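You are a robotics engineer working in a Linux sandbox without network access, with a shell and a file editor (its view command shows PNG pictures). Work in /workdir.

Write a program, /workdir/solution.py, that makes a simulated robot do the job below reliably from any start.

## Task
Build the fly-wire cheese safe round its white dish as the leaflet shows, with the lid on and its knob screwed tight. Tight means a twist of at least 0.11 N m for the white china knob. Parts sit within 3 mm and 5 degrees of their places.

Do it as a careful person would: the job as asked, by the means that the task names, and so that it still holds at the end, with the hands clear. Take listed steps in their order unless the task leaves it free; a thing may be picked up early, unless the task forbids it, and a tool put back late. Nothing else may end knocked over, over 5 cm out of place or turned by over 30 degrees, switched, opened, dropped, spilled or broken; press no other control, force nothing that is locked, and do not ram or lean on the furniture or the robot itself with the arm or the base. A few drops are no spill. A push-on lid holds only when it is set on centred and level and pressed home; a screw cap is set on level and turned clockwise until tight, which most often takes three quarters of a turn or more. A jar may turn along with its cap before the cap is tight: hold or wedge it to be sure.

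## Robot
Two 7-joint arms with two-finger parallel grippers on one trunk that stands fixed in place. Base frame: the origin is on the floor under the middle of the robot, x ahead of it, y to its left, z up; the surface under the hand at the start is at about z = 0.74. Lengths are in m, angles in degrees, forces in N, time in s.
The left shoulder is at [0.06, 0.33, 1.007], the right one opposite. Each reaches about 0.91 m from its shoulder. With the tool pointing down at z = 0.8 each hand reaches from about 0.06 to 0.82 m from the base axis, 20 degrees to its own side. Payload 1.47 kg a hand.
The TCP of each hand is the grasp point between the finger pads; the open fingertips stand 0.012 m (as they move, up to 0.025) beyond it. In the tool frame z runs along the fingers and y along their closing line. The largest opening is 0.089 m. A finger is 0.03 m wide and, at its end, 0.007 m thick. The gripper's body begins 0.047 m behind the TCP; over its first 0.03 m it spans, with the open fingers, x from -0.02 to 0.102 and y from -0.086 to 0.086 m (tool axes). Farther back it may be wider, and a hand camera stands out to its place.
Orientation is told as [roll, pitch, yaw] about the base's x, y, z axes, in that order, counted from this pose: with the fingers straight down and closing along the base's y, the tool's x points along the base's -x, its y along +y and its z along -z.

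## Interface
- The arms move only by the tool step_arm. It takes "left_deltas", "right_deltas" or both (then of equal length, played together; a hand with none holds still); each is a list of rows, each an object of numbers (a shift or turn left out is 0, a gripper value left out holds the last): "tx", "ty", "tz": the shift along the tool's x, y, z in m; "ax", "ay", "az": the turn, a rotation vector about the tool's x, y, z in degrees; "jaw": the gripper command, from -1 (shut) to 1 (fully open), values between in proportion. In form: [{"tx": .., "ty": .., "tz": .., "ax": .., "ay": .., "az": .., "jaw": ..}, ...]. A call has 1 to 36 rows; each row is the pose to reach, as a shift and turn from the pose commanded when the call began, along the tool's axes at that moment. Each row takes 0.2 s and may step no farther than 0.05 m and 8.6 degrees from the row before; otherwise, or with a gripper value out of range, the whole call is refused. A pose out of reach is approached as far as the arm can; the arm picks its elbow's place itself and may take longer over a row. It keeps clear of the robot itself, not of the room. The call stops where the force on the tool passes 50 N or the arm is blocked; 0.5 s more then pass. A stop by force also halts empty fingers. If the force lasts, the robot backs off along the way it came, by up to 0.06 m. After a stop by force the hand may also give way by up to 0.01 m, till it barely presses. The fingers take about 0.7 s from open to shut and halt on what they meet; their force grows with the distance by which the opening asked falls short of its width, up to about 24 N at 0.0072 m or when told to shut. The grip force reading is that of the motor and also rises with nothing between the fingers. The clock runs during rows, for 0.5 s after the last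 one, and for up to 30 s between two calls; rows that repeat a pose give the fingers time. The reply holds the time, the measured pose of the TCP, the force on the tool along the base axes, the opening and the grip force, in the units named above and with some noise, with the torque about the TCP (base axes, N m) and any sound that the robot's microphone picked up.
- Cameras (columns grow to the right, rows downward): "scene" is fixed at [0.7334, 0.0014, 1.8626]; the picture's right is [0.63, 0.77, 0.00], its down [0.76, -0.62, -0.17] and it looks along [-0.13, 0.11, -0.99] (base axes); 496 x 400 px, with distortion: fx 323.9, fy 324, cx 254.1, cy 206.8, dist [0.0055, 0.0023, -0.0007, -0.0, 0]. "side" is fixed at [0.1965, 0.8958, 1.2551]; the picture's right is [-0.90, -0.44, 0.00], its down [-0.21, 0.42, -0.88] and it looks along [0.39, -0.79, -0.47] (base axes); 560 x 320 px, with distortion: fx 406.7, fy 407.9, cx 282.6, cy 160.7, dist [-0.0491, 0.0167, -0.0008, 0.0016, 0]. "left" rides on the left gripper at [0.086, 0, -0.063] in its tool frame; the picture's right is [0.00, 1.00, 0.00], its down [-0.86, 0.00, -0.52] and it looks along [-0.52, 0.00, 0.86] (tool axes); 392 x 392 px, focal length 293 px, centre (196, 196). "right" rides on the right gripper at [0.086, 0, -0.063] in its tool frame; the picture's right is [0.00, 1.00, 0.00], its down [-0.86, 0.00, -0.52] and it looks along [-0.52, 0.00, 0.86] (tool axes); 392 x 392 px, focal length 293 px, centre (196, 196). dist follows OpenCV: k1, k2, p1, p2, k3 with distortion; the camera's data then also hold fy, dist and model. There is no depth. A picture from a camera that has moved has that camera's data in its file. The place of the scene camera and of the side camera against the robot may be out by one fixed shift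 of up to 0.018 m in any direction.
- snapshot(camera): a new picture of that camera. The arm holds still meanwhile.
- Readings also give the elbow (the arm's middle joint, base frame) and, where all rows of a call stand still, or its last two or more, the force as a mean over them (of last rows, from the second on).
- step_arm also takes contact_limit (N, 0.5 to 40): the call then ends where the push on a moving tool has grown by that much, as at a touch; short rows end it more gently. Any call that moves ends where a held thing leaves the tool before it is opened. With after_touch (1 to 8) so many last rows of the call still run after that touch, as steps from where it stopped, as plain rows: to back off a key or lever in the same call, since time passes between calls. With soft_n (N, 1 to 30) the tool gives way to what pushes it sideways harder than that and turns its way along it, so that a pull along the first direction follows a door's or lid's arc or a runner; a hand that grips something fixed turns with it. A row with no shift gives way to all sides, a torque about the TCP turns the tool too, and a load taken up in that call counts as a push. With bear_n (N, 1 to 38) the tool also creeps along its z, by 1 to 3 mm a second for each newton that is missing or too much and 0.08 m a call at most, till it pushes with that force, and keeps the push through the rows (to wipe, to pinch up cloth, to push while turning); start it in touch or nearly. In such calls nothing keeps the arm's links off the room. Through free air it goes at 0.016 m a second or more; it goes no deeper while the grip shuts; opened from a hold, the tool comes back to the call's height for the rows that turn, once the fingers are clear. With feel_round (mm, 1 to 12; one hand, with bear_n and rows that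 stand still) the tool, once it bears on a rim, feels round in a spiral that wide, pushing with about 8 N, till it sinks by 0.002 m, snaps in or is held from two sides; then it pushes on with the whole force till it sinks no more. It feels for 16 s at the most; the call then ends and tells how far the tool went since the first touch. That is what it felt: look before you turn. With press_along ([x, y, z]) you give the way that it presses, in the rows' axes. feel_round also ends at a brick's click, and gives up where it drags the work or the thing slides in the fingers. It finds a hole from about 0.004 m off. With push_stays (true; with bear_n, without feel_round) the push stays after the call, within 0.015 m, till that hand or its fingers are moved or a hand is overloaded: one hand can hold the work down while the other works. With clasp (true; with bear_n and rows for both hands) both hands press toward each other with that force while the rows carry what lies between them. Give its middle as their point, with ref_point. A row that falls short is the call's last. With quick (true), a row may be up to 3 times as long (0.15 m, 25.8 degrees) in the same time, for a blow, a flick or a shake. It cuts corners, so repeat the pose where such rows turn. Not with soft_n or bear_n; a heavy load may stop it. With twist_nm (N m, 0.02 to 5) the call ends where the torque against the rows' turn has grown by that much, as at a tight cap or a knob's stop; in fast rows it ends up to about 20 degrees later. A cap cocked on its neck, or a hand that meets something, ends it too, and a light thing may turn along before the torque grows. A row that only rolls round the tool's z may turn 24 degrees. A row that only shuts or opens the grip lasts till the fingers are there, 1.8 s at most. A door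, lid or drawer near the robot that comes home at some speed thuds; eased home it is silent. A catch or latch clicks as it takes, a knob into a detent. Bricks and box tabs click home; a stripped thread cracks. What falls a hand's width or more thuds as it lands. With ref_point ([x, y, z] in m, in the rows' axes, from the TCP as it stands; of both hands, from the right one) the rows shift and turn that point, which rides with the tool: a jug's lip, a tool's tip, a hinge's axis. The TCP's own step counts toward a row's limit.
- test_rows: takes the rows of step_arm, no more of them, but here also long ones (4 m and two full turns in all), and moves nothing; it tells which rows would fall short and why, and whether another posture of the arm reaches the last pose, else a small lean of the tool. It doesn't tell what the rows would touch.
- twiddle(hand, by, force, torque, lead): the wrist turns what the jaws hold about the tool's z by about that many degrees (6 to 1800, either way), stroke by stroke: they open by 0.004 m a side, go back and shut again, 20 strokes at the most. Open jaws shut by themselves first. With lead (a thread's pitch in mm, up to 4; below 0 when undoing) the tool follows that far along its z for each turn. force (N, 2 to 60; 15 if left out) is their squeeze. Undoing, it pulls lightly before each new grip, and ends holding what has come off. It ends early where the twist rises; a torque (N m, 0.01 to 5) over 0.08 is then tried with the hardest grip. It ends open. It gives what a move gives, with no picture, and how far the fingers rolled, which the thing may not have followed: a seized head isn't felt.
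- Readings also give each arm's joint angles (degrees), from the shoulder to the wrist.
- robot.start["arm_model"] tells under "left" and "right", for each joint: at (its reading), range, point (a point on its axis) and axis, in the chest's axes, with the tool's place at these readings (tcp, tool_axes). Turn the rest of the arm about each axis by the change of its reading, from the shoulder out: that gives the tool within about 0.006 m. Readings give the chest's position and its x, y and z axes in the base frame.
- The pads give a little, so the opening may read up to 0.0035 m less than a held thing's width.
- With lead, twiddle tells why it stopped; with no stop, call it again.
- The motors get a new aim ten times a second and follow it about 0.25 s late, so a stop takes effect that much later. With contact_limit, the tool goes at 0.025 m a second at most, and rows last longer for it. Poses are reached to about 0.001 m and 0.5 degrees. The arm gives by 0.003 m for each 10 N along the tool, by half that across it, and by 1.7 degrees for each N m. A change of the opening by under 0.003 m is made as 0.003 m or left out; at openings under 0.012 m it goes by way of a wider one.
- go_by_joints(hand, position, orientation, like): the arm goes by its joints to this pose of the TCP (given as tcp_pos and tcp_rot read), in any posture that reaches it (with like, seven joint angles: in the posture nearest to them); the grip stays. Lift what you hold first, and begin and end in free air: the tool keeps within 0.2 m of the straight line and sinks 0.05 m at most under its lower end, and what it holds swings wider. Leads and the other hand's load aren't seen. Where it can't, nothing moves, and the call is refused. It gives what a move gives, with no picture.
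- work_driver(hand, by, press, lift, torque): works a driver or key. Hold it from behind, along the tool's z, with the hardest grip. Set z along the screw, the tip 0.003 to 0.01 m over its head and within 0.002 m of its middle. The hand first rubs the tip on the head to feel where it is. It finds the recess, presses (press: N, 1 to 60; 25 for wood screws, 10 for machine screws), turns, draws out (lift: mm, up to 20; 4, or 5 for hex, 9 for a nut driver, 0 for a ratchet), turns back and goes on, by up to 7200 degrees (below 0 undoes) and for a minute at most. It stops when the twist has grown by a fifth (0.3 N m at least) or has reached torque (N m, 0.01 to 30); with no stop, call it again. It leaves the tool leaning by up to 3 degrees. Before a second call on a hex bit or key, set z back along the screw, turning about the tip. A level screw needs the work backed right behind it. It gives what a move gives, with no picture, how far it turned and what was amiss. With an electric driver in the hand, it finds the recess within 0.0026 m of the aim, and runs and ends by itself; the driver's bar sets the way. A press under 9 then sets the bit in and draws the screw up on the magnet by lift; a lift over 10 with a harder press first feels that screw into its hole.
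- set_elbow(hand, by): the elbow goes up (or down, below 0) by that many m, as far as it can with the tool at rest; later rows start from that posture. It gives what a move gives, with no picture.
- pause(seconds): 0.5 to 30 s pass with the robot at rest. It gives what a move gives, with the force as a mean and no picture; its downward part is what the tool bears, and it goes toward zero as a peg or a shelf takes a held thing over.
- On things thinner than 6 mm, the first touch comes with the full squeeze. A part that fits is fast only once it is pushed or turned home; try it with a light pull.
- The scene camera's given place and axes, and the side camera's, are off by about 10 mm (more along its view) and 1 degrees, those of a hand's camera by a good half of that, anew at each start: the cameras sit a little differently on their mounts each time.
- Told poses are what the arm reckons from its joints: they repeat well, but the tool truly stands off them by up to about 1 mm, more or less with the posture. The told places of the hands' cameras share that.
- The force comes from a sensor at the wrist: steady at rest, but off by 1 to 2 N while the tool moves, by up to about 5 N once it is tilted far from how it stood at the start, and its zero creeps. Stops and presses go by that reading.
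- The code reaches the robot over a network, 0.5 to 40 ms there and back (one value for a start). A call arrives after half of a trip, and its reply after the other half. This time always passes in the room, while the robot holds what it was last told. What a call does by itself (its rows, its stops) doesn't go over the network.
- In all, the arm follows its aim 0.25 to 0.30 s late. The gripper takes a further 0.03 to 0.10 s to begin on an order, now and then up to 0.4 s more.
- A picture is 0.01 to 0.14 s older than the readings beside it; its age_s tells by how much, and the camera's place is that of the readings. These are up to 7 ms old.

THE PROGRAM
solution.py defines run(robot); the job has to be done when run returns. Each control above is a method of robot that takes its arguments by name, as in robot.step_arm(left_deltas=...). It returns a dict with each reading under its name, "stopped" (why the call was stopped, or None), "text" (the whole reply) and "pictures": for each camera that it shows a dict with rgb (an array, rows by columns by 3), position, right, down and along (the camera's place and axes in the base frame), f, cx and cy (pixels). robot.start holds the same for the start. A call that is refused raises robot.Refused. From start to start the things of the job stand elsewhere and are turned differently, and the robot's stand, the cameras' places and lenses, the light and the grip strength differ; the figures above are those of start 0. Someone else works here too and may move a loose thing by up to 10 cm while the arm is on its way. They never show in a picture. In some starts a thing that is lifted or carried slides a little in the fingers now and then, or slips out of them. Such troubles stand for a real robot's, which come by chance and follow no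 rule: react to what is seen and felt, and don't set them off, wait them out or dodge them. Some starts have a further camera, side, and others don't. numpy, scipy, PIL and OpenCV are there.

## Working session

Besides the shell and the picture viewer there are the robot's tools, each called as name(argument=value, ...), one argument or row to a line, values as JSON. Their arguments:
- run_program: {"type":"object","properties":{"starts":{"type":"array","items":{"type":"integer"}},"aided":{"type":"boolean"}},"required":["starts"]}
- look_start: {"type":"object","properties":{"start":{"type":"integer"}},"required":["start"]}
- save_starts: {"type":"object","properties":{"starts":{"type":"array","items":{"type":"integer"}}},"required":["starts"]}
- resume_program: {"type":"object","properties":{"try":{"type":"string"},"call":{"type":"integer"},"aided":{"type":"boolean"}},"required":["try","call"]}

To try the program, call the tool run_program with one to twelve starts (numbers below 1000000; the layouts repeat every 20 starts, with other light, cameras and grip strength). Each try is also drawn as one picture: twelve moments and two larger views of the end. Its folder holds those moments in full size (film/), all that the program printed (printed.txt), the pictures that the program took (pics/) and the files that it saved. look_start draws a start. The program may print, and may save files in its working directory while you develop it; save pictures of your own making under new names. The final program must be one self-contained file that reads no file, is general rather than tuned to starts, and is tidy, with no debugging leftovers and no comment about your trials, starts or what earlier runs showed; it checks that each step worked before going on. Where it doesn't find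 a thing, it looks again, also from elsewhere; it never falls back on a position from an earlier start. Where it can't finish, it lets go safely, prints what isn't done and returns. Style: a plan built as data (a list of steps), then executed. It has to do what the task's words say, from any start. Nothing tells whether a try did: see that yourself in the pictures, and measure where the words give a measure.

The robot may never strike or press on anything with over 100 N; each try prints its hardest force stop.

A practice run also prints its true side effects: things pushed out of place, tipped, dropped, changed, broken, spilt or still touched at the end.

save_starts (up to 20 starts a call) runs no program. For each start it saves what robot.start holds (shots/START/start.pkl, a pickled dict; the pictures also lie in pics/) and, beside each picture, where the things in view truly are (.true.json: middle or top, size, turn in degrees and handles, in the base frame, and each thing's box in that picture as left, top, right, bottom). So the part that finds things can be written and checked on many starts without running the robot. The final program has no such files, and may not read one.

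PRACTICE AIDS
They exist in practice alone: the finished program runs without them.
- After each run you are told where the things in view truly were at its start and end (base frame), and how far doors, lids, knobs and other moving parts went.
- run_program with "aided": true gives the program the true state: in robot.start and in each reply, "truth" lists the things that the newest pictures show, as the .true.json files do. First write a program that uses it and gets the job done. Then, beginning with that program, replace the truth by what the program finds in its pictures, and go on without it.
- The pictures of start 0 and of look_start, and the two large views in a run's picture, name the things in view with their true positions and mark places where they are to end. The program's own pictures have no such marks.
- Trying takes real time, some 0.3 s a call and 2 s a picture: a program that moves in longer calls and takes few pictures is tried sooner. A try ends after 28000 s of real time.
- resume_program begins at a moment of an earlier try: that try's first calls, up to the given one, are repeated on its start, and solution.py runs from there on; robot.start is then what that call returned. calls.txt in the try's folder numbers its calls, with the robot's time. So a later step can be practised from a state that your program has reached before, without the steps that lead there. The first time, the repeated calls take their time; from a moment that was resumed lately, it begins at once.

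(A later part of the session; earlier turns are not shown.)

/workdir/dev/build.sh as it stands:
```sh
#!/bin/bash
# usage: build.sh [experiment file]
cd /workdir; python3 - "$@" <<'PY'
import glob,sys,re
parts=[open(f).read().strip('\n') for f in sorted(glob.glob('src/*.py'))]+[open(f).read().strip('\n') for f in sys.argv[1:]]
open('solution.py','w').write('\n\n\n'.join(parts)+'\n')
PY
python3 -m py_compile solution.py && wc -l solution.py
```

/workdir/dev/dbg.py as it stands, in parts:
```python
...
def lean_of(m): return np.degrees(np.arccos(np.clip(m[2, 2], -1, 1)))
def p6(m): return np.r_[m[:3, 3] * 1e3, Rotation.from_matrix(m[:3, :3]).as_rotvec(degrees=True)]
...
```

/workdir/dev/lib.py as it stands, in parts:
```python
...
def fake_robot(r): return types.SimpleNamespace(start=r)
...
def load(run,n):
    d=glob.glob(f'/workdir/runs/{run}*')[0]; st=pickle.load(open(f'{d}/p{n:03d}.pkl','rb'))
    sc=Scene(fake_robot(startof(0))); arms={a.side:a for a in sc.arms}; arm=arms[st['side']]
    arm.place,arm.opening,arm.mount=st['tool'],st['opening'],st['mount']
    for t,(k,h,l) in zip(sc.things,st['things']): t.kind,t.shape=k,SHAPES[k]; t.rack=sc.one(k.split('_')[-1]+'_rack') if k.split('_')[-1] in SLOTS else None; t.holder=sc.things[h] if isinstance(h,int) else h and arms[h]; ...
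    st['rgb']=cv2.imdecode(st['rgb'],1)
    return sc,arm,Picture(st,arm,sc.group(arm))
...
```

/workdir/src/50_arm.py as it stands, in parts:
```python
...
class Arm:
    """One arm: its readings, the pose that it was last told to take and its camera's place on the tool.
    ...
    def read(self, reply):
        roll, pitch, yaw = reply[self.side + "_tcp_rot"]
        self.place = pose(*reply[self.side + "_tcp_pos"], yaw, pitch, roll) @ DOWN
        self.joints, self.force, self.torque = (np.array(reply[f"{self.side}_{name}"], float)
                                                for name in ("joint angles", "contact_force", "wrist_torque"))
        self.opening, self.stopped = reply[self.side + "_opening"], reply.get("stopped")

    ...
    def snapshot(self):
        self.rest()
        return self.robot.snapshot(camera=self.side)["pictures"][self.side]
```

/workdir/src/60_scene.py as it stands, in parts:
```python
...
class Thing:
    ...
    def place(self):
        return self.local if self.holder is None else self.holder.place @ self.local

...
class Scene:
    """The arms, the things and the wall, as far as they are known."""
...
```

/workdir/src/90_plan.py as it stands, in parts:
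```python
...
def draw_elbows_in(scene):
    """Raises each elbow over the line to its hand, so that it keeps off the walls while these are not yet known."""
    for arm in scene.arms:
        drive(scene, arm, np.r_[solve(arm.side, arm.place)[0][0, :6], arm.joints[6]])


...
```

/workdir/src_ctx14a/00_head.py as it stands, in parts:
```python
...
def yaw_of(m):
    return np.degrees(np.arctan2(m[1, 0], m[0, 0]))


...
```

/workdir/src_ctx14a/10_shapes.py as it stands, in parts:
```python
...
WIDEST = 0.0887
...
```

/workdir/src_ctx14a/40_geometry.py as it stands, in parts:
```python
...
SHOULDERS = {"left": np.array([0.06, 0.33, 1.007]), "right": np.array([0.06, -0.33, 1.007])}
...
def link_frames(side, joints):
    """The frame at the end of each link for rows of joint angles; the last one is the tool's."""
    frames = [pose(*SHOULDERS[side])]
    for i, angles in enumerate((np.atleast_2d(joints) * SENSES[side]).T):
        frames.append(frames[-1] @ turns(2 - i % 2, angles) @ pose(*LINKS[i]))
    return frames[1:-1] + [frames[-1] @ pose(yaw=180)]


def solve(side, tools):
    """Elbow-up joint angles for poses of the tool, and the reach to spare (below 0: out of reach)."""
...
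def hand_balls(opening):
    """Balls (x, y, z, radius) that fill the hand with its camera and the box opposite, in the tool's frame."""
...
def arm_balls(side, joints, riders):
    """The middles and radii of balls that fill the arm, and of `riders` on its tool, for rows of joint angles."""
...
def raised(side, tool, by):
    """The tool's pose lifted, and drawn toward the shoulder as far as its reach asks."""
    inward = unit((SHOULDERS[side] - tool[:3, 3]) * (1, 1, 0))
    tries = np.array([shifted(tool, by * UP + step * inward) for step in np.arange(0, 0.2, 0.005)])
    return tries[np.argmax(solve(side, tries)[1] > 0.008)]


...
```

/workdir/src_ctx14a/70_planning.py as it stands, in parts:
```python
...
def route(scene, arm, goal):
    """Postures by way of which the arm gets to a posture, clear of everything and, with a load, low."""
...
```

```bash
cd /workdir && python3 - <<'E'
def sub(p,a,b):
    s=open(p).read(); assert s.count(a)==1,(p,a,s.count(a)); open(p,'w').write(s.replace(a,b))
sub('src/90_plan.py','''    """Raises each elbow over the line to its hand, so that it keeps off the walls while these are not yet known."""
    for arm in scene.arms:
        drive(scene, arm, np.r_[solve(arm.side, arm.place)[0][0, :6], arm.joints[6]])''','''    """Raises each hand and brings its elbow in line with it, to keep off the wall while that is not yet known."""
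    for arm in scene.arms:
        joints, _ = solve(arm.side, raised(arm.side, arm.place, 1.2 - arm.place[2, 3]))
        drive(scene, arm, np.r_[joints[0, :6], arm.joints[6]])''')
E
cd dev && cat > w5.py <<'E'
from lib import *
def drive(sc,arm,g):
    way=[arm.joints,*route(sc,arm,g)]; J=np.concatenate([np.linspace(a,b,20) for a,b in zip(way,way[1:])]); T=link_frames(arm.side,J)[-1][:,:3,3]
    m,r=arm_balls(arm.side,J,hand_balls(WIDEST)); s=np.sign(SHOULDERS[arm.side][1]); e=(s*m[...,1]+r).max(1)
    print(f"{arm.side[0]} vias {len(way)-2} {g.round().astype(int).tolist()} z {T[0,2]:.3f}/{T[:,2].min():.3f} off {np.linalg.norm(T[-1,:2]-T[0,:2]):.3f} out {e[0]:.3f}/{e.max():.3f}",end=' | ')
import lib; lib.drive=drive
for n in range(20):
    draw_elbows_in(Scene(fake_robot(pickle.load(open(f'/workdir/shots/{n}/start.pkl','rb'))))); print()
E
python3 w5.py
```

```text
l vias 0 [10, -7, 0, 86, 0, 101, -145] z 0.991/0.991 off 0.000 out 0.592/0.592 | r vias 0 [29, 0, 0, 78, 0, 102, -151] z 0.983/0.983 off 0.000 out 0.436/0.436 | 
l vias 0 [7, -8, 0, 87, 0, 101, -168] z 1.030/1.030 off 0.000 out 0.483/0.483 | r vias 0 [37, -9, 0, 87, 0, 101, -141] z 1.060/1.060 off 0.000 out 0.471/0.471 | 
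l vias 0 [22, -10, 0, 89, 0, 101, -154] z 1.056/1.056 off 0.000 out 0.482/0.482 | r vias 0 [24, -8, 0, 86, 0, 101, -141] z 0.996/0.996 off 0.000 out 0.531/0.531 | 
l vias 0 [18, -16, 0, 94, 0, 101, -136] z 1.062/1.062 off 0.000 out 0.605/0.605 | r vias 0 [29, 0, 0, 78, 0, 102, -150] z 1.017/1.017 off 0.000 out 0.439/0.439 | 
l vias 0 [34, -13, 0, 92, 0, 101, -138] z 1.068/1.068 off 0.001 out 0.510/0.510 | r vias 0 [4, 5, 0, 72, 0, 103, -153] z 1.027/1.004 off 0.001 out 0.577/0.577 | 
l vias 0 [16, -19, 0, 97, 0, 101, -135] z 1.071/1.071 off 0.000 out 0.623/0.623 | r vias 0 [31, 2, 0, 76, 0, 102, -149] z 1.007/1.007 off 0.000 out 0.433/0.433 | 
l vias 0 [17, -17, 0, 95, 0, 101, -151] z 1.090/1.090 off 0.000 out 0.532/0.532 | r vias 0 [32, -18, 0, 96, 0, 102, -139] z 1.085/1.085 off 0.000 out 0.530/0.530 | 
l vias 0 [-44, -10, 0, 88, 0, 101, 134] z 1.029/1.029 off 0.001 out 0.693/0.699 | r vias 0 [23, -9, 0, 88, 0, 101, -140] z 1.021/1.021 off 0.001 out 0.547/0.547 | 
l vias 0 [29, -21, 0, 99, 0, 102, -140] z 1.092/1.092 off 0.000 out 0.549/0.549 | r vias 0 [27, -4, 0, 82, 0, 102, -149] z 1.019/1.019 off 0.000 out 0.467/0.467 | 
l vias 0 [24, -8, 0, 87, 0, 101, -153] z 1.011/1.011 off 0.000 out 0.472/0.472 | r vias 0 [24, -8, 0, 87, 0, 101, -139] z 1.045/1.045 off 0.000 out 0.544/0.544 | 
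l vias 0 [15, 0, 0, 78, 0, 102, -140] z 0.996/0.996 off 0.001 out 0.575/0.575 | r vias 0 [25, -7, 0, 86, 0, 101, -140] z 1.069/1.069 off 0.000 out 0.532/0.532 | 
l vias 0 [6, -11, 0, 90, 0, 101, -133] z 1.033/1.033 off 0.000 out 0.673/0.673 | r vias 0 [36, 11, 0, 65, 0, 105, -144] z 1.018/1.018 off 0.000 out 0.412/0.412 | 
l vias 0 [20, -13, 0, 92, 0, 101, -155] z 1.040/1.040 off 0.000 out 0.494/0.494 | r vias 0 [17, -17, 0, 95, 0, 101, -139] z 1.057/1.057 off 0.000 out 0.598/0.598 | 
l vias 0 [17, 7, 0, 69, 0, 104, -130] z 0.987/0.943 off 0.000 out 0.600/0.600 | r vias 0 [10, 15, 0, 58, 0, 106, -154] z 0.986/0.986 off 0.000 out 0.516/0.516 | 
l vias 0 [-3, -9, 0, 88, 0, 101, 162] z 1.063/1.063 off 0.000 out 0.433/0.450 | r vias 0 [34, 7, 0, 69, 0, 104, -146] z 1.019/1.019 off 0.001 out 0.420/0.420 | 
l vias 0 [11, -24, 0, 101, 0, 103, -140] z 1.088/1.088 off 0.001 out 0.627/0.627 | r vias 0 [34, 8, 0, 68, 0, 104, -146] z 1.012/1.012 off 0.000 out 0.418/0.418 | 
l vias 0 [20, -13, 0, 92, 0, 101, -138] z 1.026/1.026 off 0.000 out 0.583/0.583 | r vias 0 [36, -11, 0, 90, 0, 101, -142] z 1.067/1.067 off 0.000 out 0.479/0.479 | 
l vias 0 [22, -11, 0, 90, 0, 101, -154] z 1.063/1.063 off 0.001 out 0.485/0.485 | r vias 0 [3, 23, 0, 47, 0, 110, -152] z 1.001/0.992 off 0.000 out 0.583/0.583 | 
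l vias 0 [10, -7, 0, 86, 0, 101, -134] z 1.011/1.011 off 0.000 out 0.643/0.643 | r vias 0 [16, 24, 0, 46, 0, 110, -153] z 0.981/0.981 off 0.000 out 0.475/0.475 | 
l vias 0 [-16, -7, 0, 85, 0, 101, 162] z 1.060/1.060 off 0.000 out 0.528/0.529 | r vias 0 [31, 12, 0, 62, 0, 105, -148] z 1.044/1.044 off 0.000 out 0.416/0.416 | 
```

```bash
cd /workdir && dev/build.sh; awk 'length>120' solution.py | wc -l; grep -c -E "open\(|pickle|truth|DBG|say\(" solution.py; rm -rf src_ctx14a; cp -r src src_ctx14a; cp solution.py /tmp/solution_076.py
```

```text
1894 solution.py
0
0
```

run_program(
  starts=[170,171,172,173,174,175,176,177,178,179,180,181],
)

```text
start 170: the program ran to its end; ended at 715 s after 469 calls; force stops 0; side effects: none; picture: runs/076_start170/film.png
truly, at the start (base frame, m): oak safe base middle [0.552, -0.063, 0.751], turned 100.0 degrees; grooved corner post middle [0.527, 0.282, 0.811], turned -89.0 degrees; fly-wire panel middle [0.63, 0.166, 0.798], turned -89.0 degrees; grooved corner post middle [0.528, 0.228, 0.811], turned 1.0 degrees; fly-wire panel middle [0.676, 0.167, 0.798], turned -89.0 degrees; grooved corner post middle [0.529, 0.174, 0.811], turned -89.0 degrees; fly-wire panel middle [0.722, 0.168, 0.798], turned -89.0 degrees; grooved corner post middle [0.53, 0.12, 0.811], turned -179.0 degrees; fly-wire panel middle [0.768, 0.169, 0.798], turned -89.0 degrees; white cheese dish middle [0.661, 0.331, 0.754], turned -28.0 degrees; square top frame middle [0.484, -0.331, 0.747], turned 94.0 degrees; green safe lid middle [0.671, -0.267, 0.759], turned -89.0 degrees; white china knob middle [0.809, -0.346, 0.754], turned -139.0 degrees; post rack middle [0.529, 0.201, 0.751], turned -89.0 degrees; panel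 rack middle [0.699, 0.167, 0.75], turned -89.0 degrees
truly, at the end (base frame, m): oak safe base middle [0.552, -0.063, 0.751], turned 100.0 degrees; grooved corner post middle [0.635, -0.122, 0.811], turned 100.0 degrees; fly-wire panel middle [0.565, -0.134, 0.814], turned 10.0 degrees; grooved corner post middle [0.494, -0.147, 0.811], turned 10.0 degrees; fly-wire panel middle [0.623, -0.051, 0.814], turned 100.0 degrees; grooved corner post middle [0.61, 0.02, 0.811], turned -170.0 degrees; fly-wire panel middle [0.481, -0.075, 0.814], turned -80.0 degrees; grooved corner post middle [0.469, -0.005, 0.811], turned -80.0 degrees; fly-wire panel middle [0.54, 0.007, 0.814], turned 10.0 degrees; white cheese dish middle [0.553, -0.063, 0.77], turned -18.0 degrees; square top frame middle [0.552, -0.063, 0.874], turned 100.0 degrees; green safe lid middle [0.552, -0.063, 0.892], turned -81.0 degrees; white china knob middle [0.552, -0.063, 0.916], turned -40.0 degrees; living room light switch middle [0.55, -0.587, 1.15], slid to -0.0 (shut 0.0, open 0.003)
truly, parts that move: living room light switch slides from 0 (shut) to 3 (open) mm: -0 at the start, -0 to -0 on the way, -0 at the end
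The cheese safe is built and its knob is tight.

start 171: the program ran to its end; ended at 740 s after 475 calls; force stops 0; side effects: none; picture: runs/076_start171/film.png
truly, at the start (base frame, m): oak safe base middle [0.63, -0.006, 0.751], turned -90.0 degrees; grooved corner post middle [0.532, 0.346, 0.811], turned -87.0 degrees; fly-wire panel middle [0.682, 0.222, 0.798], turned -107.0 degrees; grooved corner post middle [0.535, 0.292, 0.811], turned 3.0 degrees; fly-wire panel middle [0.726, 0.209, 0.798], turned -107.0 degrees; grooved corner post middle [0.538, 0.238, 0.811], turned -87.0 degrees; fly-wire panel middle [0.77, 0.196, 0.798], turned -107.0 degrees; grooved corner post middle [0.541, 0.184, 0.811], turned -177.0 degrees; fly-wire panel middle [0.815, 0.183, 0.798], turned -107.0 degrees; white cheese dish middle [0.756, 0.438, 0.754], turned 40.0 degrees; square top frame middle [0.539, -0.223, 0.747], turned -88.0 degrees; green safe lid middle [0.772, -0.236, 0.759], turned 15.0 degrees; white china knob middle [0.5, -0.078, 0.754], turned 117.0 degrees; post rack middle [0.537, 0.265, 0.751], turned -87.0 degrees; panel rack middle [0.748, 0.202, 0.75], turned -107.0 degrees
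truly, at the end (base frame, m): oak safe base middle [0.57, 0.036, 0.751], turned -90.0 degrees; grooved corner post middle [0.642, -0.036, 0.811], turned 90.0 degrees; fly-wire panel middle [0.642, 0.035, 0.814], turned 90.0 degrees; grooved corner post middle [0.642, 0.108, 0.811], turned -180.0 degrees; fly-wire panel middle [0.569, -0.037, 0.814], turned 0.0 degrees; grooved corner post middle [0.498, -0.036, 0.811], turned 0.0 degrees; fly-wire panel middle [0.57, 0.108, 0.814], turned 0.0 degrees; grooved corner post middle [0.498, 0.108, 0.811], turned -90.0 degrees; fly-wire panel middle [0.498, 0.036, 0.814], turned 90.0 degrees; white cheese dish middle [0.571, 0.035, 0.77], turned -49.0 degrees; square top frame middle [0.57, 0.035, 0.874], turned 0.0 degrees; green safe lid middle [0.57, 0.035, 0.892], turned -91.0 degrees; white china knob middle [0.57, 0.035, 0.916], turned 26.0 degrees; living room light switch middle [0.6, -0.537, 1.15], slid to -0.0 (shut 0.0, open 0.003)
truly, parts that move: living room light switch slides from 0 (shut) to 3 (open) mm: -0 at the start, -0 to -0 on the way, -0 at the end
The cheese safe is built and its knob is tight.

start 172: the program ran to its end; ended at 812 s after 537 calls; force stops 0; side effects: none; picture: runs/076_start172/film.png
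truly, at the start (base frame, m): oak safe base middle [0.685, -0.132, 0.751], turned 85.0 degrees; grooved corner post middle [0.44, 0.211, 0.811], turned -70.0 degrees; fly-wire panel middle [0.627, 0.115, 0.798], turned -71.0 degrees; grooved corner post middle [0.458, 0.161, 0.811], turned 20.0 degrees; fly-wire panel middle [0.671, 0.129, 0.798], turned -71.0 degrees; grooved corner post middle [0.477, 0.11, 0.811], turned -70.0 degrees; fly-wire panel middle [0.714, 0.144, 0.798], turned -71.0 degrees; grooved corner post middle [0.495, 0.059, 0.811], turned -160.0 degrees; fly-wire panel middle [0.758, 0.159, 0.798], turned -71.0 degrees; white cheese dish middle [0.675, 0.324, 0.754], turned 175.0 degrees; square top frame middle [0.476, -0.182, 0.747], turned 177.0 degrees; green safe lid middle [0.743, -0.439, 0.759], turned 165.0 degrees; white china knob middle [0.608, -0.406, 0.754], turned 61.0 degrees; post rack middle [0.467, 0.135, 0.751], turned -70.0 degrees; panel rack middle [0.692, 0.137, 0.75], turned -71.0 degrees
truly, at the end (base frame, m): oak safe base middle [0.525, -0.114, 0.751], turned 85.0 degrees; grooved corner post middle [0.59, -0.192, 0.811], turned 85.0 degrees; fly-wire panel middle [0.597, -0.121, 0.814], turned 84.0 degrees; grooved corner post middle [0.603, -0.049, 0.811], turned 175.0 degrees; fly-wire panel middle [0.518, -0.186, 0.814], turned -5.0 degrees; grooved corner post middle [0.447, -0.179, 0.811], turned -5.0 degrees; fly-wire panel middle [0.532, -0.042, 0.814], turned 174.0 degrees; grooved corner post middle [0.46, -0.036, 0.811], turned -95.0 degrees; fly-wire panel middle [0.453, -0.108, 0.814], turned -96.0 degrees; white cheese dish middle [0.525, -0.114, 0.77], turned 171.0 degrees; square top frame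 middle [0.525, -0.114, 0.874], turned -6.0 degrees; green safe lid middle [0.525, -0.114, 0.892], turned 84.0 degrees; white china knob middle [0.525, -0.114, 0.916], turned -30.0 degrees; living room light switch middle [0.55, -0.637, 1.15], slid to -0.0 (shut 0.0, open 0.003)
truly, parts that move: living room light switch slides from 0 (shut) to 3 (open) mm: -0 at the start, -0 to -0 on the way, -0 at the end
put the dish into the recess: the dish does not go into its seat
The cheese safe is built and its knob is tight.

start 173: the program ran to its end; ended at 705 s after 450 calls; force stops 0; side effects: none; picture: runs/076_start173/film.png
truly, at the start (base frame, m): oak safe base middle [0.686, -0.046, 0.751], turned -92.0 degrees; grooved corner post middle [0.525, 0.228, 0.811], turned -101.0 degrees; fly-wire panel middle [0.709, 0.173, 0.798], turned -70.0 degrees; grooved corner post middle [0.515, 0.175, 0.811], turned -11.0 degrees; fly-wire panel middle [0.752, 0.189, 0.798], turned -70.0 degrees; grooved corner post middle [0.504, 0.122, 0.811], turned -101.0 degrees; fly-wire panel middle [0.796, 0.205, 0.798], turned -70.0 degrees; grooved corner post middle [0.493, 0.069, 0.811], turned 169.0 degrees; fly-wire panel middle [0.839, 0.221, 0.798], turned -70.0 degrees; white cheese dish middle [0.62, 0.388, 0.754], turned 1.0 degrees; square top frame middle [0.535, -0.315, 0.747], turned 6.0 degrees; green safe lid middle [0.748, -0.27, 0.759], turned -7.0 degrees; white china knob middle [0.74, -0.487, 0.754], turned -64.0 degrees; post rack middle [0.509, 0.148, 0.751], turned -101.0 degrees
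truly, at the end (base frame, m): oak safe base middle [0.567, -0.066, 0.751], turned -92.0 degrees; grooved corner post middle [0.636, -0.14, 0.811], turned 88.0 degrees; fly-wire panel middle [0.639, -0.069, 0.814], turned -92.0 degrees; grooved corner post middle [0.641, 0.004, 0.811], turned 178.0 degrees; fly-wire panel middle [0.564, -0.138, 0.814], turned -2.0 degrees; grooved corner post middle [0.492, -0.135, 0.811], turned -2.0 degrees; fly-wire panel middle [0.569, 0.006, 0.814], turned 178.0 degrees; grooved corner post middle [0.497, 0.009, 0.811], turned -92.0 degrees; fly-wire panel middle [0.495, -0.063, 0.814], turned -92.0 degrees; white cheese dish middle [0.566, -0.067, 0.77], turned -61.0 degrees; square top frame middle [0.567, -0.066, 0.874], turned 178.0 degrees; green safe lid middle [0.567, -0.066, 0.892], turned -93.0 degrees; white china knob middle [0.567, -0.066, 0.916], turned -151.0 degrees; living room light switch middle [0.6, -0.587, 1.15], slid to -0.0 (shut 0.0, open 0.003)
truly, parts that move: living room light switch slides from 0 (shut) to 3 (open) mm: -0 at the start, -0 to -0 on the way, -0 at the end
The cheese safe is built and its knob is tight.

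start 174: the program ran to its end; ended at 701 s after 449 calls; force stops 0; side effects: none; picture: runs/076_start174/film.png
truly, at the start (base frame, m): oak safe base middle [0.591, 0.032, 0.751], turned -92.0 degrees; grooved corner post middle [0.516, 0.348, 0.811], turned -75.0 degrees; fly-wire panel middle [0.662, 0.273, 0.798], turned -79.0 degrees; grooved corner post middle [0.53, 0.296, 0.811], turned 15.0 degrees; fly-wire panel middle [0.707, 0.281, 0.798], turned -79.0 degrees; grooved corner post middle [0.544, 0.243, 0.811], turned -75.0 degrees; fly-wire panel middle [0.752, 0.29, 0.798], turned -79.0 degrees; grooved corner post middle [0.557, 0.191, 0.811], turned -165.0 degrees; fly-wire panel middle [0.797, 0.299, 0.798], turned -79.0 degrees; white cheese dish middle [0.583, 0.485, 0.754], turned 179.0 degrees; square top frame middle [0.52, -0.162, 0.747], turned -90.0 degrees; green safe lid middle [0.57, -0.346, 0.759], turned 86.0 degrees; white china knob middle [0.648, -0.151, 0.754], turned 104.0 degrees; post rack middle [0.537, 0.269, 0.751], turned -75.0 degrees; living room light switch middle [0.55, -0.487, 1.15], slid to -0.0 (shut 0.0, open 0.003)
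truly, at the end (base frame, m): oak safe base middle [0.592, 0.032, 0.751], turned -92.0 degrees; grooved corner post middle [0.661, -0.042, 0.811], turned 88.0 degrees; fly-wire panel middle [0.664, 0.03, 0.814], turned -92.0 degrees; grooved corner post middle [0.666, 0.102, 0.811], turned 178.0 degrees; fly-wire panel middle [0.589, -0.04, 0.814], turned 178.0 degrees; grooved corner post middle [0.517, -0.037, 0.811], turned -2.0 degrees; fly-wire panel middle [0.594, 0.104, 0.814], turned 178.0 degrees; grooved corner post middle [0.522, 0.106, 0.811], turned -92.0 degrees; fly-wire panel middle [0.519, 0.035, 0.814], turned -92.0 degrees; white cheese dish middle [0.591, 0.031, 0.77], turned 86.0 degrees; square top frame middle [0.592, 0.032, 0.874], turned -92.0 degrees; green safe lid middle [0.592, 0.032, 0.892], turned 87.0 degrees; white china knob middle [0.592, 0.032, 0.916], turned 154.0 degrees; living room light switch middle [0.55, -0.487, 1.15], slid to -0.0 (shut 0.0, open 0.003)
truly, parts that move: living room light switch slides from 0 (shut) to 3 (open) mm: -0 at the start, -0 to -0 on the way, -0 at the end
set the knob on its stud: the knob is not where it was
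The cheese safe is built and its knob is tight.

start 175: the program ran to its end; ended at 691 s after 451 calls; force stops 0; side effects: none; picture: runs/076_start175/film.png
truly, at the start (base frame, m): oak safe base middle [0.727, 0.052, 0.751], turned 104.0 degrees; grooved corner post middle [0.568, 0.338, 0.811], turned -92.0 degrees; fly-wire panel middle [0.679, 0.267, 0.798], turned -82.0 degrees; grooved corner post middle [0.566, 0.284, 0.811], turned -2.0 degrees; fly-wire panel middle [0.725, 0.273, 0.798], turned -82.0 degrees; grooved corner post middle [0.564, 0.23, 0.811], turned -92.0 degrees; fly-wire panel middle [0.77, 0.279, 0.798], turned -82.0 degrees; grooved corner post middle [0.563, 0.176, 0.811], turned 178.0 degrees; fly-wire panel middle [0.816, 0.285, 0.798], turned -82.0 degrees; white cheese dish middle [0.761, 0.461, 0.754], turned 58.0 degrees; square top frame middle [0.547, -0.204, 0.747], turned -3.0 degrees; green safe lid middle [0.738, -0.21, 0.759], turned -6.0 degrees; white china knob middle [0.603, -0.384, 0.754], turned -172.0 degrees; post rack middle [0.565, 0.257, 0.751], turned -92.0 degrees
truly, at the end (base frame, m): oak safe base middle [0.609, 0.031, 0.751], turned 104.0 degrees; grooved corner post middle [0.696, -0.023, 0.811], turned 104.0 degrees; fly-wire panel middle [0.679, 0.047, 0.814], turned 103.0 degrees; grooved corner post middle [0.662, 0.117, 0.811], turned -167.0 degrees; fly-wire panel middle [0.625, -0.04, 0.814], turned 13.0 degrees; grooved corner post middle [0.556, -0.056, 0.811], turned 14.0 degrees; fly-wire panel middle [0.592, 0.101, 0.814], turned -167.0 degrees; grooved corner post middle [0.522, 0.084, 0.811], turned -77.0 degrees; fly-wire panel middle [0.539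, 0.014, 0.814], turned 103.0 degrees; white cheese dish middle [0.609, 0.032, 0.77], turned -20.0 degrees; square top frame middle [0.609, 0.03, 0.874], turned 13.0 degrees; green safe lid middle [0.609, 0.03, 0.892], turned -78.0 degrees; white china knob middle [0.609, 0.03, 0.916], turned -6.0 degrees; living room light switch middle [0.6, -0.487, 1.15], slid to -0.0 (shut 0.0, open 0.003)
truly, parts that move: living room light switch slides from 0 (shut) to 3 (open) mm: -0 at the start, -0 to -0 on the way, -0 at the end
The cheese safe is built and its knob is tight.

start 176: the program ran to its end; ended at 691 s after 436 calls; force stops 0; side effects: none; picture: runs/076_start176/film.png
truly, at the start (base frame, m): oak safe base middle [0.601, -0.054, 0.751], turned 178.0 degrees; grooved corner post middle [0.535, 0.241, 0.811], turned -87.0 degrees; fly-wire panel middle [0.634, 0.147, 0.798], turned -91.0 degrees; grooved corner post middle [0.538, 0.187, 0.811], turned 3.0 degrees; fly-wire panel middle [0.68, 0.147, 0.798], turned -91.0 degrees; grooved corner post middle [0.54, 0.133, 0.811], turned -87.0 degrees; fly-wire panel middle [0.726, 0.147, 0.798], turned -91.0 degrees; grooved corner post middle [0.543, 0.079, 0.811], turned -177.0 degrees; fly-wire panel middle [0.772, 0.146, 0.798], turned -91.0 degrees; white cheese dish middle [0.633, 0.383, 0.754], turned 26.0 degrees; square top frame middle [0.558, -0.294, 0.747], turned -84.0 degrees; green safe lid middle [0.784, -0.314, 0.759], turned -165.0 degrees; white china knob middle [0.55, -0.437, 0.754], turned 159.0 degrees; post rack middle [0.539, 0.16, 0.751], turned -87.0 degrees; panel rack middle [0.703, 0.147, 0.75], turned -91.0 degrees
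truly, at the end (base frame, m): oak safe base middle [0.601, -0.054, 0.751], turned 177.0 degrees; grooved corner post middle [0.67, -0.129, 0.811], turned 87.0 degrees; fly-wire panel middle [0.673, -0.057, 0.814], turned -93.0 degrees; grooved corner post middle [0.677, 0.015, 0.811], turned 177.0 degrees; fly-wire panel middle [0.597, -0.125, 0.814], turned -3.0 degrees; grooved corner post middle [0.526, -0.122, 0.811], turned -3.0 degrees; fly-wire panel middle [0.605, 0.018, 0.814], turned 177.0 degrees; grooved corner post middle [0.533, 0.022, 0.811], turned -93.0 degrees; fly-wire panel middle [0.529, -0.05, 0.814], turned -93.0 degrees; white cheese dish middle [0.601, -0.055, 0.77], turned -37.0 degrees; square top frame middle [0.601, -0.054, 0.874], turned 177.0 degrees; green safe lid middle [0.601, -0.054, 0.892], turned 86.0 degrees; white china knob middle [0.601, -0.054, 0.916], turned 65.0 degrees
The cheese safe is built and its knob is tight.

start 177: the program ran to its end; ended at 698 s after 448 calls; force stops 0; side effects: none; picture: runs/076_start177/film.png
truly, at the start (base frame, m): oak safe base middle [0.736, -0.085, 0.751], turned 95.0 degrees; grooved corner post middle [0.454, 0.235, 0.811], turned -64.0 degrees; fly-wire panel middle [0.599, 0.135, 0.798], turned -91.0 degrees; grooved corner post middle [0.477, 0.187, 0.811], turned 26.0 degrees; fly-wire panel middle [0.645, 0.135, 0.798], turned -91.0 degrees; grooved corner post middle [0.5, 0.138, 0.811], turned -64.0 degrees; fly-wire panel middle [0.691, 0.134, 0.798], turned -91.0 degrees; grooved corner post middle [0.524, 0.089, 0.811], turned -154.0 degrees; fly-wire panel middle [0.737, 0.133, 0.798], turned -91.0 degrees; white cheese dish middle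 [0.707, 0.308, 0.754], turned -102.0 degrees; square top frame middle [0.548, -0.3, 0.747], turned -176.0 degrees; green safe lid middle [0.804, -0.393, 0.759], turned -99.0 degrees; white china knob middle [0.589, -0.491, 0.754], turned 78.0 degrees; post rack middle [0.489, 0.162, 0.751], turned -64.0 degrees; panel rack middle [0.668, 0.134, 0.75], turned -91.0 degrees
truly, at the end (base frame, m): oak safe base middle [0.558, -0.086, 0.751], turned 95.0 degrees; grooved corner post middle [0.636, -0.151, 0.811], turned 95.0 degrees; fly-wire panel middle [0.564, -0.158, 0.814], turned 5.0 degrees; grooved corner post middle [0.493, -0.164, 0.811], turned 5.0 degrees; fly-wire panel middle [0.63, -0.08, 0.814], turned -85.0 degrees; grooved corner post middle [0.623, -0.008, 0.811], turned -175.0 degrees; fly-wire panel middle [0.486, -0.092, 0.814], turned 95.0 degrees; grooved corner post middle [0.48, -0.02, 0.811], turned -85.0 degrees; fly-wire panel middle [0.552, -0.014, 0.814], turned 5.0 degrees; white cheese dish middle [0.558, -0.086, 0.77], turned -126.0 degrees; square top frame middle [0.558, -0.086, 0.874], turned -175.0 degrees; green safe lid middle [0.558, -0.086, 0.892], turned -86.0 degrees; white china knob middle [0.558, -0.086, 0.916], turned 87.0 degrees; living room light switch middle [0.55, -0.637, 1.15], slid to -0.0 (shut 0.0, open 0.003)
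truly, parts that move: living room light switch slides from 0 (shut) to 3 (open) mm: -0 at the start, -0 to -0 on the way, -0 at the end
The cheese safe is built and its knob is tight.

start 178: the program ran to its end; ended at 705 s after 458 calls; force stops 0; side effects: none; picture: runs/076_start178/film.png
truly, at the start (base frame, m): oak safe base middle [0.656, -0.011, 0.751], turned -89.0 degrees; grooved corner post middle [0.501, 0.281, 0.811], turned -80.0 degrees; fly-wire panel middle [0.639, 0.227, 0.798], turned -86.0 degrees; grooved corner post middle [0.511, 0.228, 0.811], turned 10.0 degrees; fly-wire panel middle [0.685, 0.23, 0.798], turned -86.0 degrees; grooved corner post middle [0.52, 0.175, 0.811], turned -80.0 degrees; fly-wire panel middle [0.731, 0.234, 0.798], turned -86.0 degrees; grooved corner post middle [0.53, 0.121, 0.811], turned -170.0 degrees; fly-wire panel middle [0.777, 0.237, 0.798], turned -86.0 degrees; white cheese dish middle [0.698, 0.411, 0.754], turned 134.0 degrees; square top frame middle [0.589, -0.268, 0.747], turned -101.0 degrees; green safe lid middle [0.786, -0.197, 0.759], turned -90.0 degrees; white china knob middle [0.57, -0.471, 0.754], turned -28.0 degrees; post rack middle [0.515, 0.201, 0.751], turned -80.0 degrees
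truly, at the end (base frame, m): oak safe base middle [0.578, -0.031, 0.751], turned -90.0 degrees; grooved corner post middle [0.65, -0.103, 0.811], turned 91.0 degrees; fly-wire panel middle [0.65, -0.031, 0.814], turned -90.0 degrees; grooved corner post middle [0.65, 0.041, 0.811], turned -180.0 degrees; fly-wire panel middle [0.578, -0.104, 0.814], turned 180.0 degrees; grooved corner post middle [0.506, -0.104, 0.811], turned 0.0 degrees; fly-wire panel middle [0.578, 0.041, 0.814], turned 180.0 degrees; grooved corner post middle [0.506, 0.04, 0.811], turned -90.0 degrees; fly-wire panel middle [0.506, -0.031, 0.814], turned -90.0 degrees; white cheese dish middle [0.579, -0.031, 0.77], turned 105.0 degrees; square top frame middle [0.578, -0.031, 0.874], turned 90.0 degrees; green safe lid middle [0.578, -0.031, 0.892], turned 179.0 degrees; white china knob middle [0.578, -0.031, 0.916], turned -114.0 degrees; living room light switch middle [0.6, -0.537, 1.15], slid to -0.0 (shut 0.0, open 0.003)
truly, parts that move: living room light switch slides from 0 (shut) to 3 (open) mm: -0 at the start, -0 to -0 on the way, -0 at the end
The cheese safe is built and its knob is tight.

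start 179: the program ran to its end; ended at 671 s after 434 calls; force stops 0; side effects: none; picture: runs/076_start179/film.png
truly, at the start (base frame, m): oak safe base middle [0.471, 0.056, 0.751], turned 89.0 degrees; grooved corner post middle [0.398, 0.362, 0.811], turned -78.0 degrees; fly-wire panel middle [0.621, 0.284, 0.798], turned -99.0 degrees; grooved corner post middle [0.409, 0.31, 0.811], turned 12.0 degrees; fly-wire panel middle [0.666, 0.276, 0.798], turned -99.0 degrees; grooved corner post middle [0.421, 0.257, 0.811], turned -78.0 degrees; fly-wire panel middle [0.712, 0.269, 0.798], turned -99.0 degrees; grooved corner post middle [0.432, 0.204, 0.811], turned -168.0 degrees; fly-wire panel middle [0.757, 0.262, 0.798], turned -99.0 degrees; white cheese dish middle [0.706, 0.475, 0.754], turned 20.0 degrees; square top frame middle [0.567, -0.199, 0.747], turned 89.0 degrees; green safe lid middle [0.686, 0.061, 0.759], turned 155.0 degrees; white china knob middle [0.748, -0.102, 0.754], turned -155.0 degrees; post rack middle [0.415, 0.283, 0.751], turned -78.0 degrees; panel rack middle [0.689, 0.273, 0.75], turned -99.0 degrees
truly, at the end (base frame, m): oak safe base middle [0.471, 0.056, 0.751], turned 89.0 degrees; grooved corner post middle [0.541, -0.018, 0.811], turned 89.0 degrees; fly-wire panel middle [0.543, 0.053, 0.814], turned -92.0 degrees; grooved corner post middle [0.545, 0.126, 0.811], turned 179.0 degrees; fly-wire panel middle [0.469, -0.016, 0.814], turned -2.0 degrees; grooved corner post middle [0.397, -0.015, 0.811], turned -1.0 degrees; fly-wire panel middle [0.473, 0.128, 0.814], turned -2.0 degrees; grooved corner post middle [0.401, 0.129, 0.811], turned -91.0 degrees; fly-wire panel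 middle [0.399, 0.058, 0.814], turned 88.0 degrees; white cheese dish middle [0.471, 0.055, 0.77], turned -160.0 degrees; square top frame middle [0.471, 0.056, 0.874], turned 178.0 degrees; green safe lid middle [0.471, 0.056, 0.892], turned -93.0 degrees; white china knob middle [0.471, 0.056, 0.916], turned -67.0 degrees; living room light switch middle [0.5, -0.487, 1.15], slid to -0.0 (shut 0.0, open 0.003)
truly, parts that move: living room light switch slides from 0 (shut) to 3 (open) mm: -0 at the start, -0 to -0 on the way, -0 at the end
The cheese safe is built and its knob is tight.

start 180: the program ran to its end; ended at 640 s after 413 calls; force stops 0; side effects: none; picture: runs/076_start180/film.png
truly, at the start (base frame, m): oak safe base middle [0.566, 0.012, 0.751], turned 146.0 degrees; grooved corner post middle [0.468, 0.385, 0.811], turned -73.0 degrees; fly-wire panel middle [0.651, 0.235, 0.798], turned -68.0 degrees; grooved corner post middle [0.483, 0.333, 0.811], turned 17.0 degrees; fly-wire panel middle [0.694, 0.252, 0.798], turned -68.0 degrees; grooved corner post middle [0.499, 0.281, 0.811], turned -73.0 degrees; fly-wire panel middle [0.736, 0.269, 0.798], turned -68.0 degrees; grooved corner post middle [0.515, 0.23, 0.811], turned -163.0 degrees; fly-wire panel middle [0.779, 0.286, 0.798], turned -68.0 degrees; white cheese dish middle [0.663, 0.478, 0.754], turned 108.0 degrees; square top frame middle [0.519, -0.289, 0.747], turned -92.0 degrees; green safe lid middle [0.82, -0.231, 0.759], turned -172.0 degrees; white china knob middle [0.724, -0.352, 0.754], turned -78.0 degrees; post rack middle [0.491, 0.307, 0.751], turned -73.0 degrees; panel rack middle [0.715, 0.261, 0.75], turned -68.0 degrees
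truly, at the end (base frame, m): oak safe base middle [0.566, 0.012, 0.751], turned 146.0 degrees; grooved corner post middle [0.666, 0.031, 0.811], turned 146.0 degrees; fly-wire panel middle [0.625, -0.029, 0.814], turned 55.0 degrees; grooved corner post middle [0.585, -0.088, 0.811], turned 56.0 degrees; fly-wire panel middle [0.607, 0.071, 0.814], turned 145.0 degrees; grooved corner post middle [0.547, 0.112, 0.811], turned -124.0 degrees; fly-wire panel middle [0.525, -0.047, 0.814], turned 145.0 degrees; grooved corner post middle [0.466, -0.007, 0.811], turned -34.0 degrees; fly-wire panel middle [0.507, 0.053, 0.814], turned -125.0 degrees; white cheese dish middle [0.566, 0.011, 0.77], turned 73.0 degrees; square top frame middle [0.566, 0.012, 0.874], turned 55.0 degrees; green safe lid middle [0.566, 0.012, 0.892], turned -36.0 degrees; white china knob middle [0.566, 0.012, 0.916], turned 67.0 degrees; living room light switch middle [0.55, -0.487, 1.15], slid to -0.0 (shut 0.0, open 0.003)
truly, parts that move: living room light switch slides from 0 (shut) to 3 (open) mm: -0 at the start, -0 to -0 on the way, -0 at the end
The cheese safe is built and its knob is tight.

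start 181: the program ran to its end; ended at 724 s after 456 calls; force stops 0; side effects: none; picture: runs/076_start181/film.png
truly, at the start (base frame, m): oak safe base middle [0.662, -0.021, 0.751], turned -89.0 degrees; grooved corner post middle [0.463, 0.309, 0.811], turned -77.0 degrees; fly-wire panel middle [0.592, 0.176, 0.798], turned -83.0 degrees; grooved corner post middle [0.476, 0.256, 0.811], turned 13.0 degrees; fly-wire panel middle [0.638, 0.182, 0.798], turned -83.0 degrees; grooved corner post middle [0.488, 0.204, 0.811], turned -77.0 degrees; fly-wire panel middle [0.683, 0.187, 0.798], turned -83.0 degrees; grooved corner post middle [0.5, 0.151, 0.811], turned -167.0 degrees; fly-wire panel middle [0.729, 0.193, 0.798], turned -83.0 degrees; white cheese dish middle [0.66, 0.388, 0.754], turned 171.0 degrees; square top frame middle [0.502, -0.279, 0.747], turned -5.0 degrees; green safe lid middle [0.762, -0.354, 0.759], turned 156.0 degrees; white china knob middle [0.726, -0.194, 0.754], turned 59.0 degrees; post rack middle [0.482, 0.23, 0.751], turned -77.0 degrees; panel rack middle [0.66, 0.185, 0.75], turned -83.0 degrees
truly, at the end (base frame, m): oak safe base middle [0.585, -0.04, 0.751], turned -90.0 degrees; grooved corner post middle [0.657, -0.112, 0.811], turned 91.0 degrees; fly-wire panel middle [0.657, -0.04, 0.814], turned -90.0 degrees; grooved corner post middle [0.657, 0.032, 0.811], turned -180.0 degrees; fly-wire panel middle [0.585, -0.112, 0.814], turned -180.0 degrees; grooved corner post middle [0.513, -0.112, 0.811], turned 1.0 degrees; fly-wire panel middle [0.585, 0.032, 0.814], turned 180.0 degrees; grooved corner post middle [0.513, 0.031, 0.811], turned -90.0 degrees; fly-wire panel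 middle [0.513, -0.04, 0.814], turned -90.0 degrees; white cheese dish middle [0.586, -0.04, 0.77], turned 172.0 degrees; square top frame middle [0.585, -0.04, 0.874], turned 90.0 degrees; green safe lid middle [0.585, -0.04, 0.892], turned -91.0 degrees; white china knob middle [0.585, -0.04, 0.916], turned 154.0 degrees; living room light switch middle [0.55, -0.537, 1.15], slid to -0.0 (shut 0.0, open 0.003)
truly, parts that move: living room light switch slides from 0 (shut) to 3 (open) mm: -0 at the start, -0 to -0 on the way, -0 at the end
put the lid on: the lid was not gripped
The cheese safe is built and its knob is tight.
```

View /workdir/runs/076_start172/film.png

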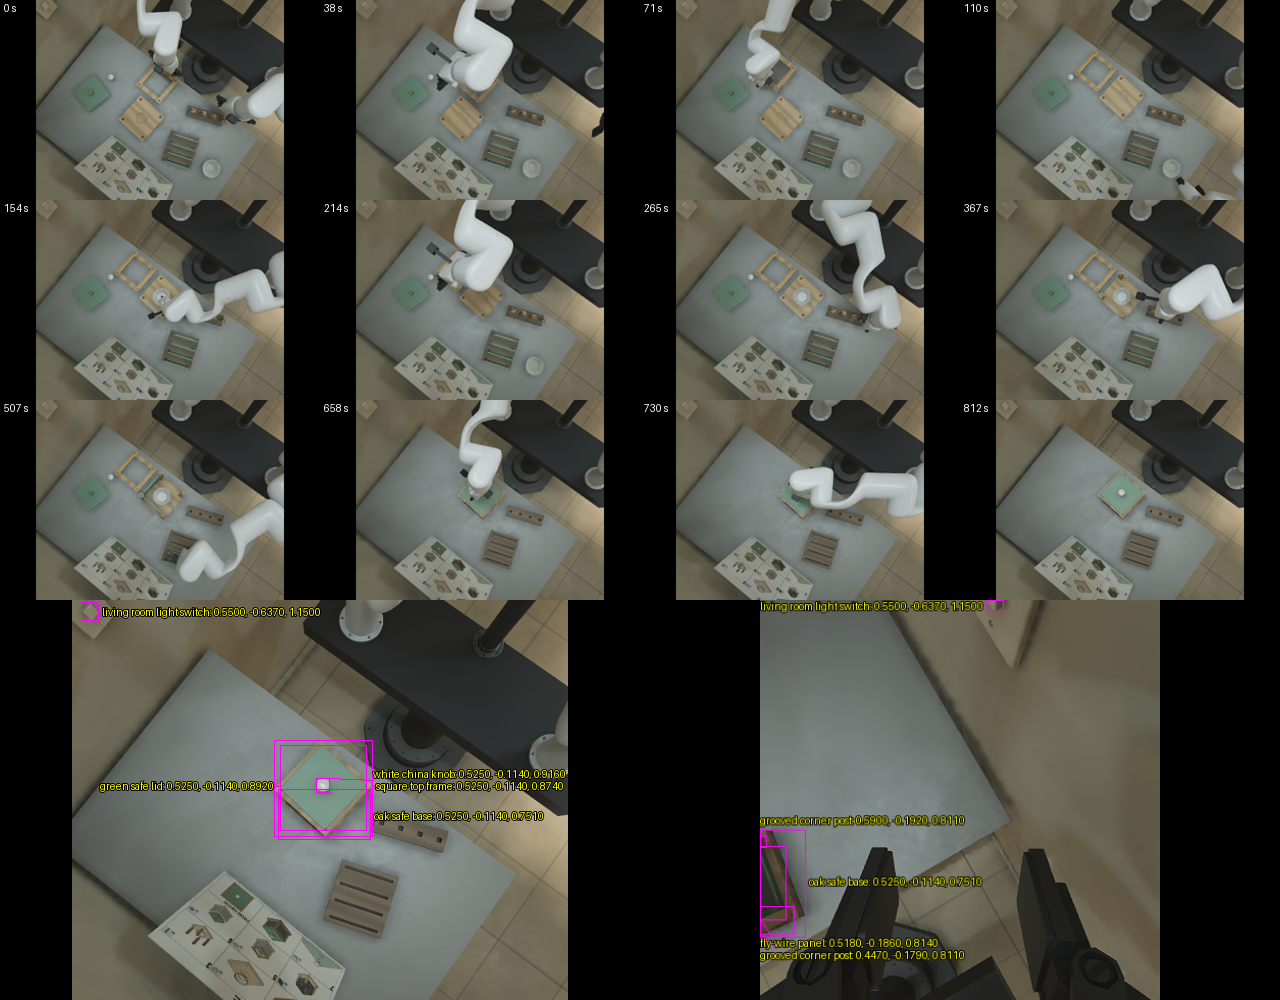

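```bash
cd /workdir && python3 - <<'E'
import cv2,numpy as np,glob
fs=sorted(f for f in glob.glob('runs/076_start172/pics/*.png') if not f.split('/')[-1].startswith('000'))
print([f.split('/')[-1][:5] for f in fs[6:36]])
ims=[]
for f in fs[12:27]:
    im=cv2.resize(cv2.imread(f),(280,280)); cv2.putText(im,f.split('/')[-1][:5],(4,18),0,.6,(0,255,255),2); ims.append(im)
cv2.imwrite('pics/a.png',np.vstack([np.hstack(ims[i:i+5]) for i in range(0,15,5)]))
E
```

```text
['037_r', '044_r', '050_r', '060_r', '072_r', '079_l', '086_l', '092_l', '096_l', '104_l', '109_l', '117_l', '121_l', '129_l', '133_l', '144_l', '153_l', '157_l', '160_l', '166_r', '169_r', '173_r', '179_l', '185_l', '191_l', '195_l', '202_l', '207_r', '214_r', '218_r']
```

View /workdir/pics/a.png

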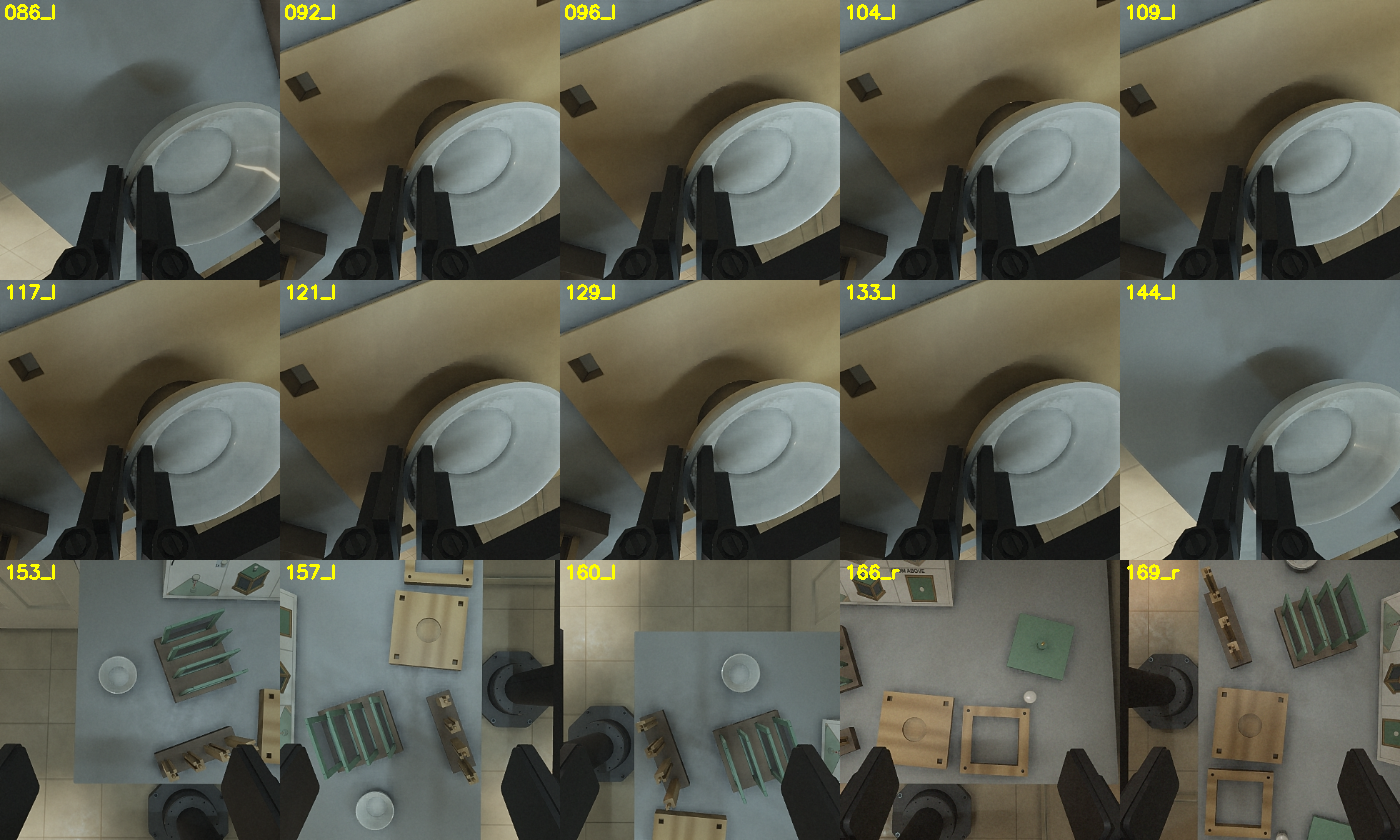

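```bash
cd /workdir && sed -n 76,102p runs/076_start172/calls.txt | awk '{printf "%s@%.1f:%s ", $1,$2,substr($4,1,4)}'; grep -n "RECESS\|def dish" src/10_shapes.py; sed -n '/^def dish/,/^$/p' src/10_shapes.py; grep -h -E "dish|lower" runs/065_start152/log.txt | grep -v "p[0-9]* dish" | head -12 | cut -c1-160; cat > dev/expQ.py <<'E'
def run(robot):
    arm = Arm(robot, 'left')
    print(p6(arm.place), yaw_of(arm.place), lean_of(arm.place), 'F', arm.force, 'T', arm.torque * 100, arm.opening, robot.start['stopped'])
    r = robot.snapshot(camera='left')
    for t in r.get('truth', []):
        if 'dish' in t['name'] or 'base' in t['name']: print({k: v for k, v in t.items() if k != 'box'})
E
dev/build.sh dev/dbg.py dev/expQ.py
```

```text
76@129.7:step 77@130.7:paus 78@130.7:snap 79@131.7:step 80@133.1:step 81@134.2:step 82@135.7:step 83@136.7:step 84@137.7:paus 85@137.7:snap 86@138.8:step 87@140.2:step 88@141.2:paus 89@141.2:snap 90@142.2:step 91@143.6:step 92@144.7:step 93@146.2:step 94@147.2:step 95@148.2:paus 96@148.2:snap 97@149.3:step 98@150.6:step 99@151.7:paus 100@151.7:snap 101@152.7:step 102@154.2:step 107:BASE_TOP, RECESS_DEPTH, RECESS_RADIUS, PITCH = 0.022, 0.006, 0.0305, 0.072
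122:    base.prism(circle(RECESS_RADIUS, 32)[::-1], BASE_TOP - RECESS_DEPTH, BASE_TOP)
71   lower above 0.7 err [ 0.6  0.2  0.7  0.1 -0.1 -0.1] F [-0.1 -0.3 -0.7]
97 == put the dish into the recess
111   take dish left tilt 20 w=7.0 at [675.  323.4] q=[-11.  53.   2.  68.  17.  70. -37.]
114   measure_in_hand dish True p13 [  -3.3   37.    55.  -163.4   26.4    5. ]
123   measure_in_hand dish True p14 [  -3.    36.9   54.6 -163.2   26.5    5.1]
126   measure_in_hand dish True p15 [  -3.1   37.    54.6 -163.2   26.6    4.9]
130   lower above 4.7 err [ 0.5 -0.6  4.7  0.   0.   0.2] F [ 0.1 -0.2  0.4]
134   measure_in_hand dish True p16 [  -3.3   36.8   55.  -163.    26.3    5. ]
137   measure_in_hand dish True p17 [  -3.1   37.    54.5 -163.2   26.6    4.8]
140   lower above 0.6 err [-2.1 -0.3  0.6 -0.3  0.4 -0.5] F [-1.1 -0.9 -1.1]
177   lower above -0.6 err [ 0.8  0.3 -0.6  0.1 -0.2 -0. ] F [ 0.1 -0.3  0.7]
221   lower above -0.3 err [-0.1  0.2 -0.3  0.1 -0.1  0.1] F [0.  0.  0.4]
1970 solution.py
```

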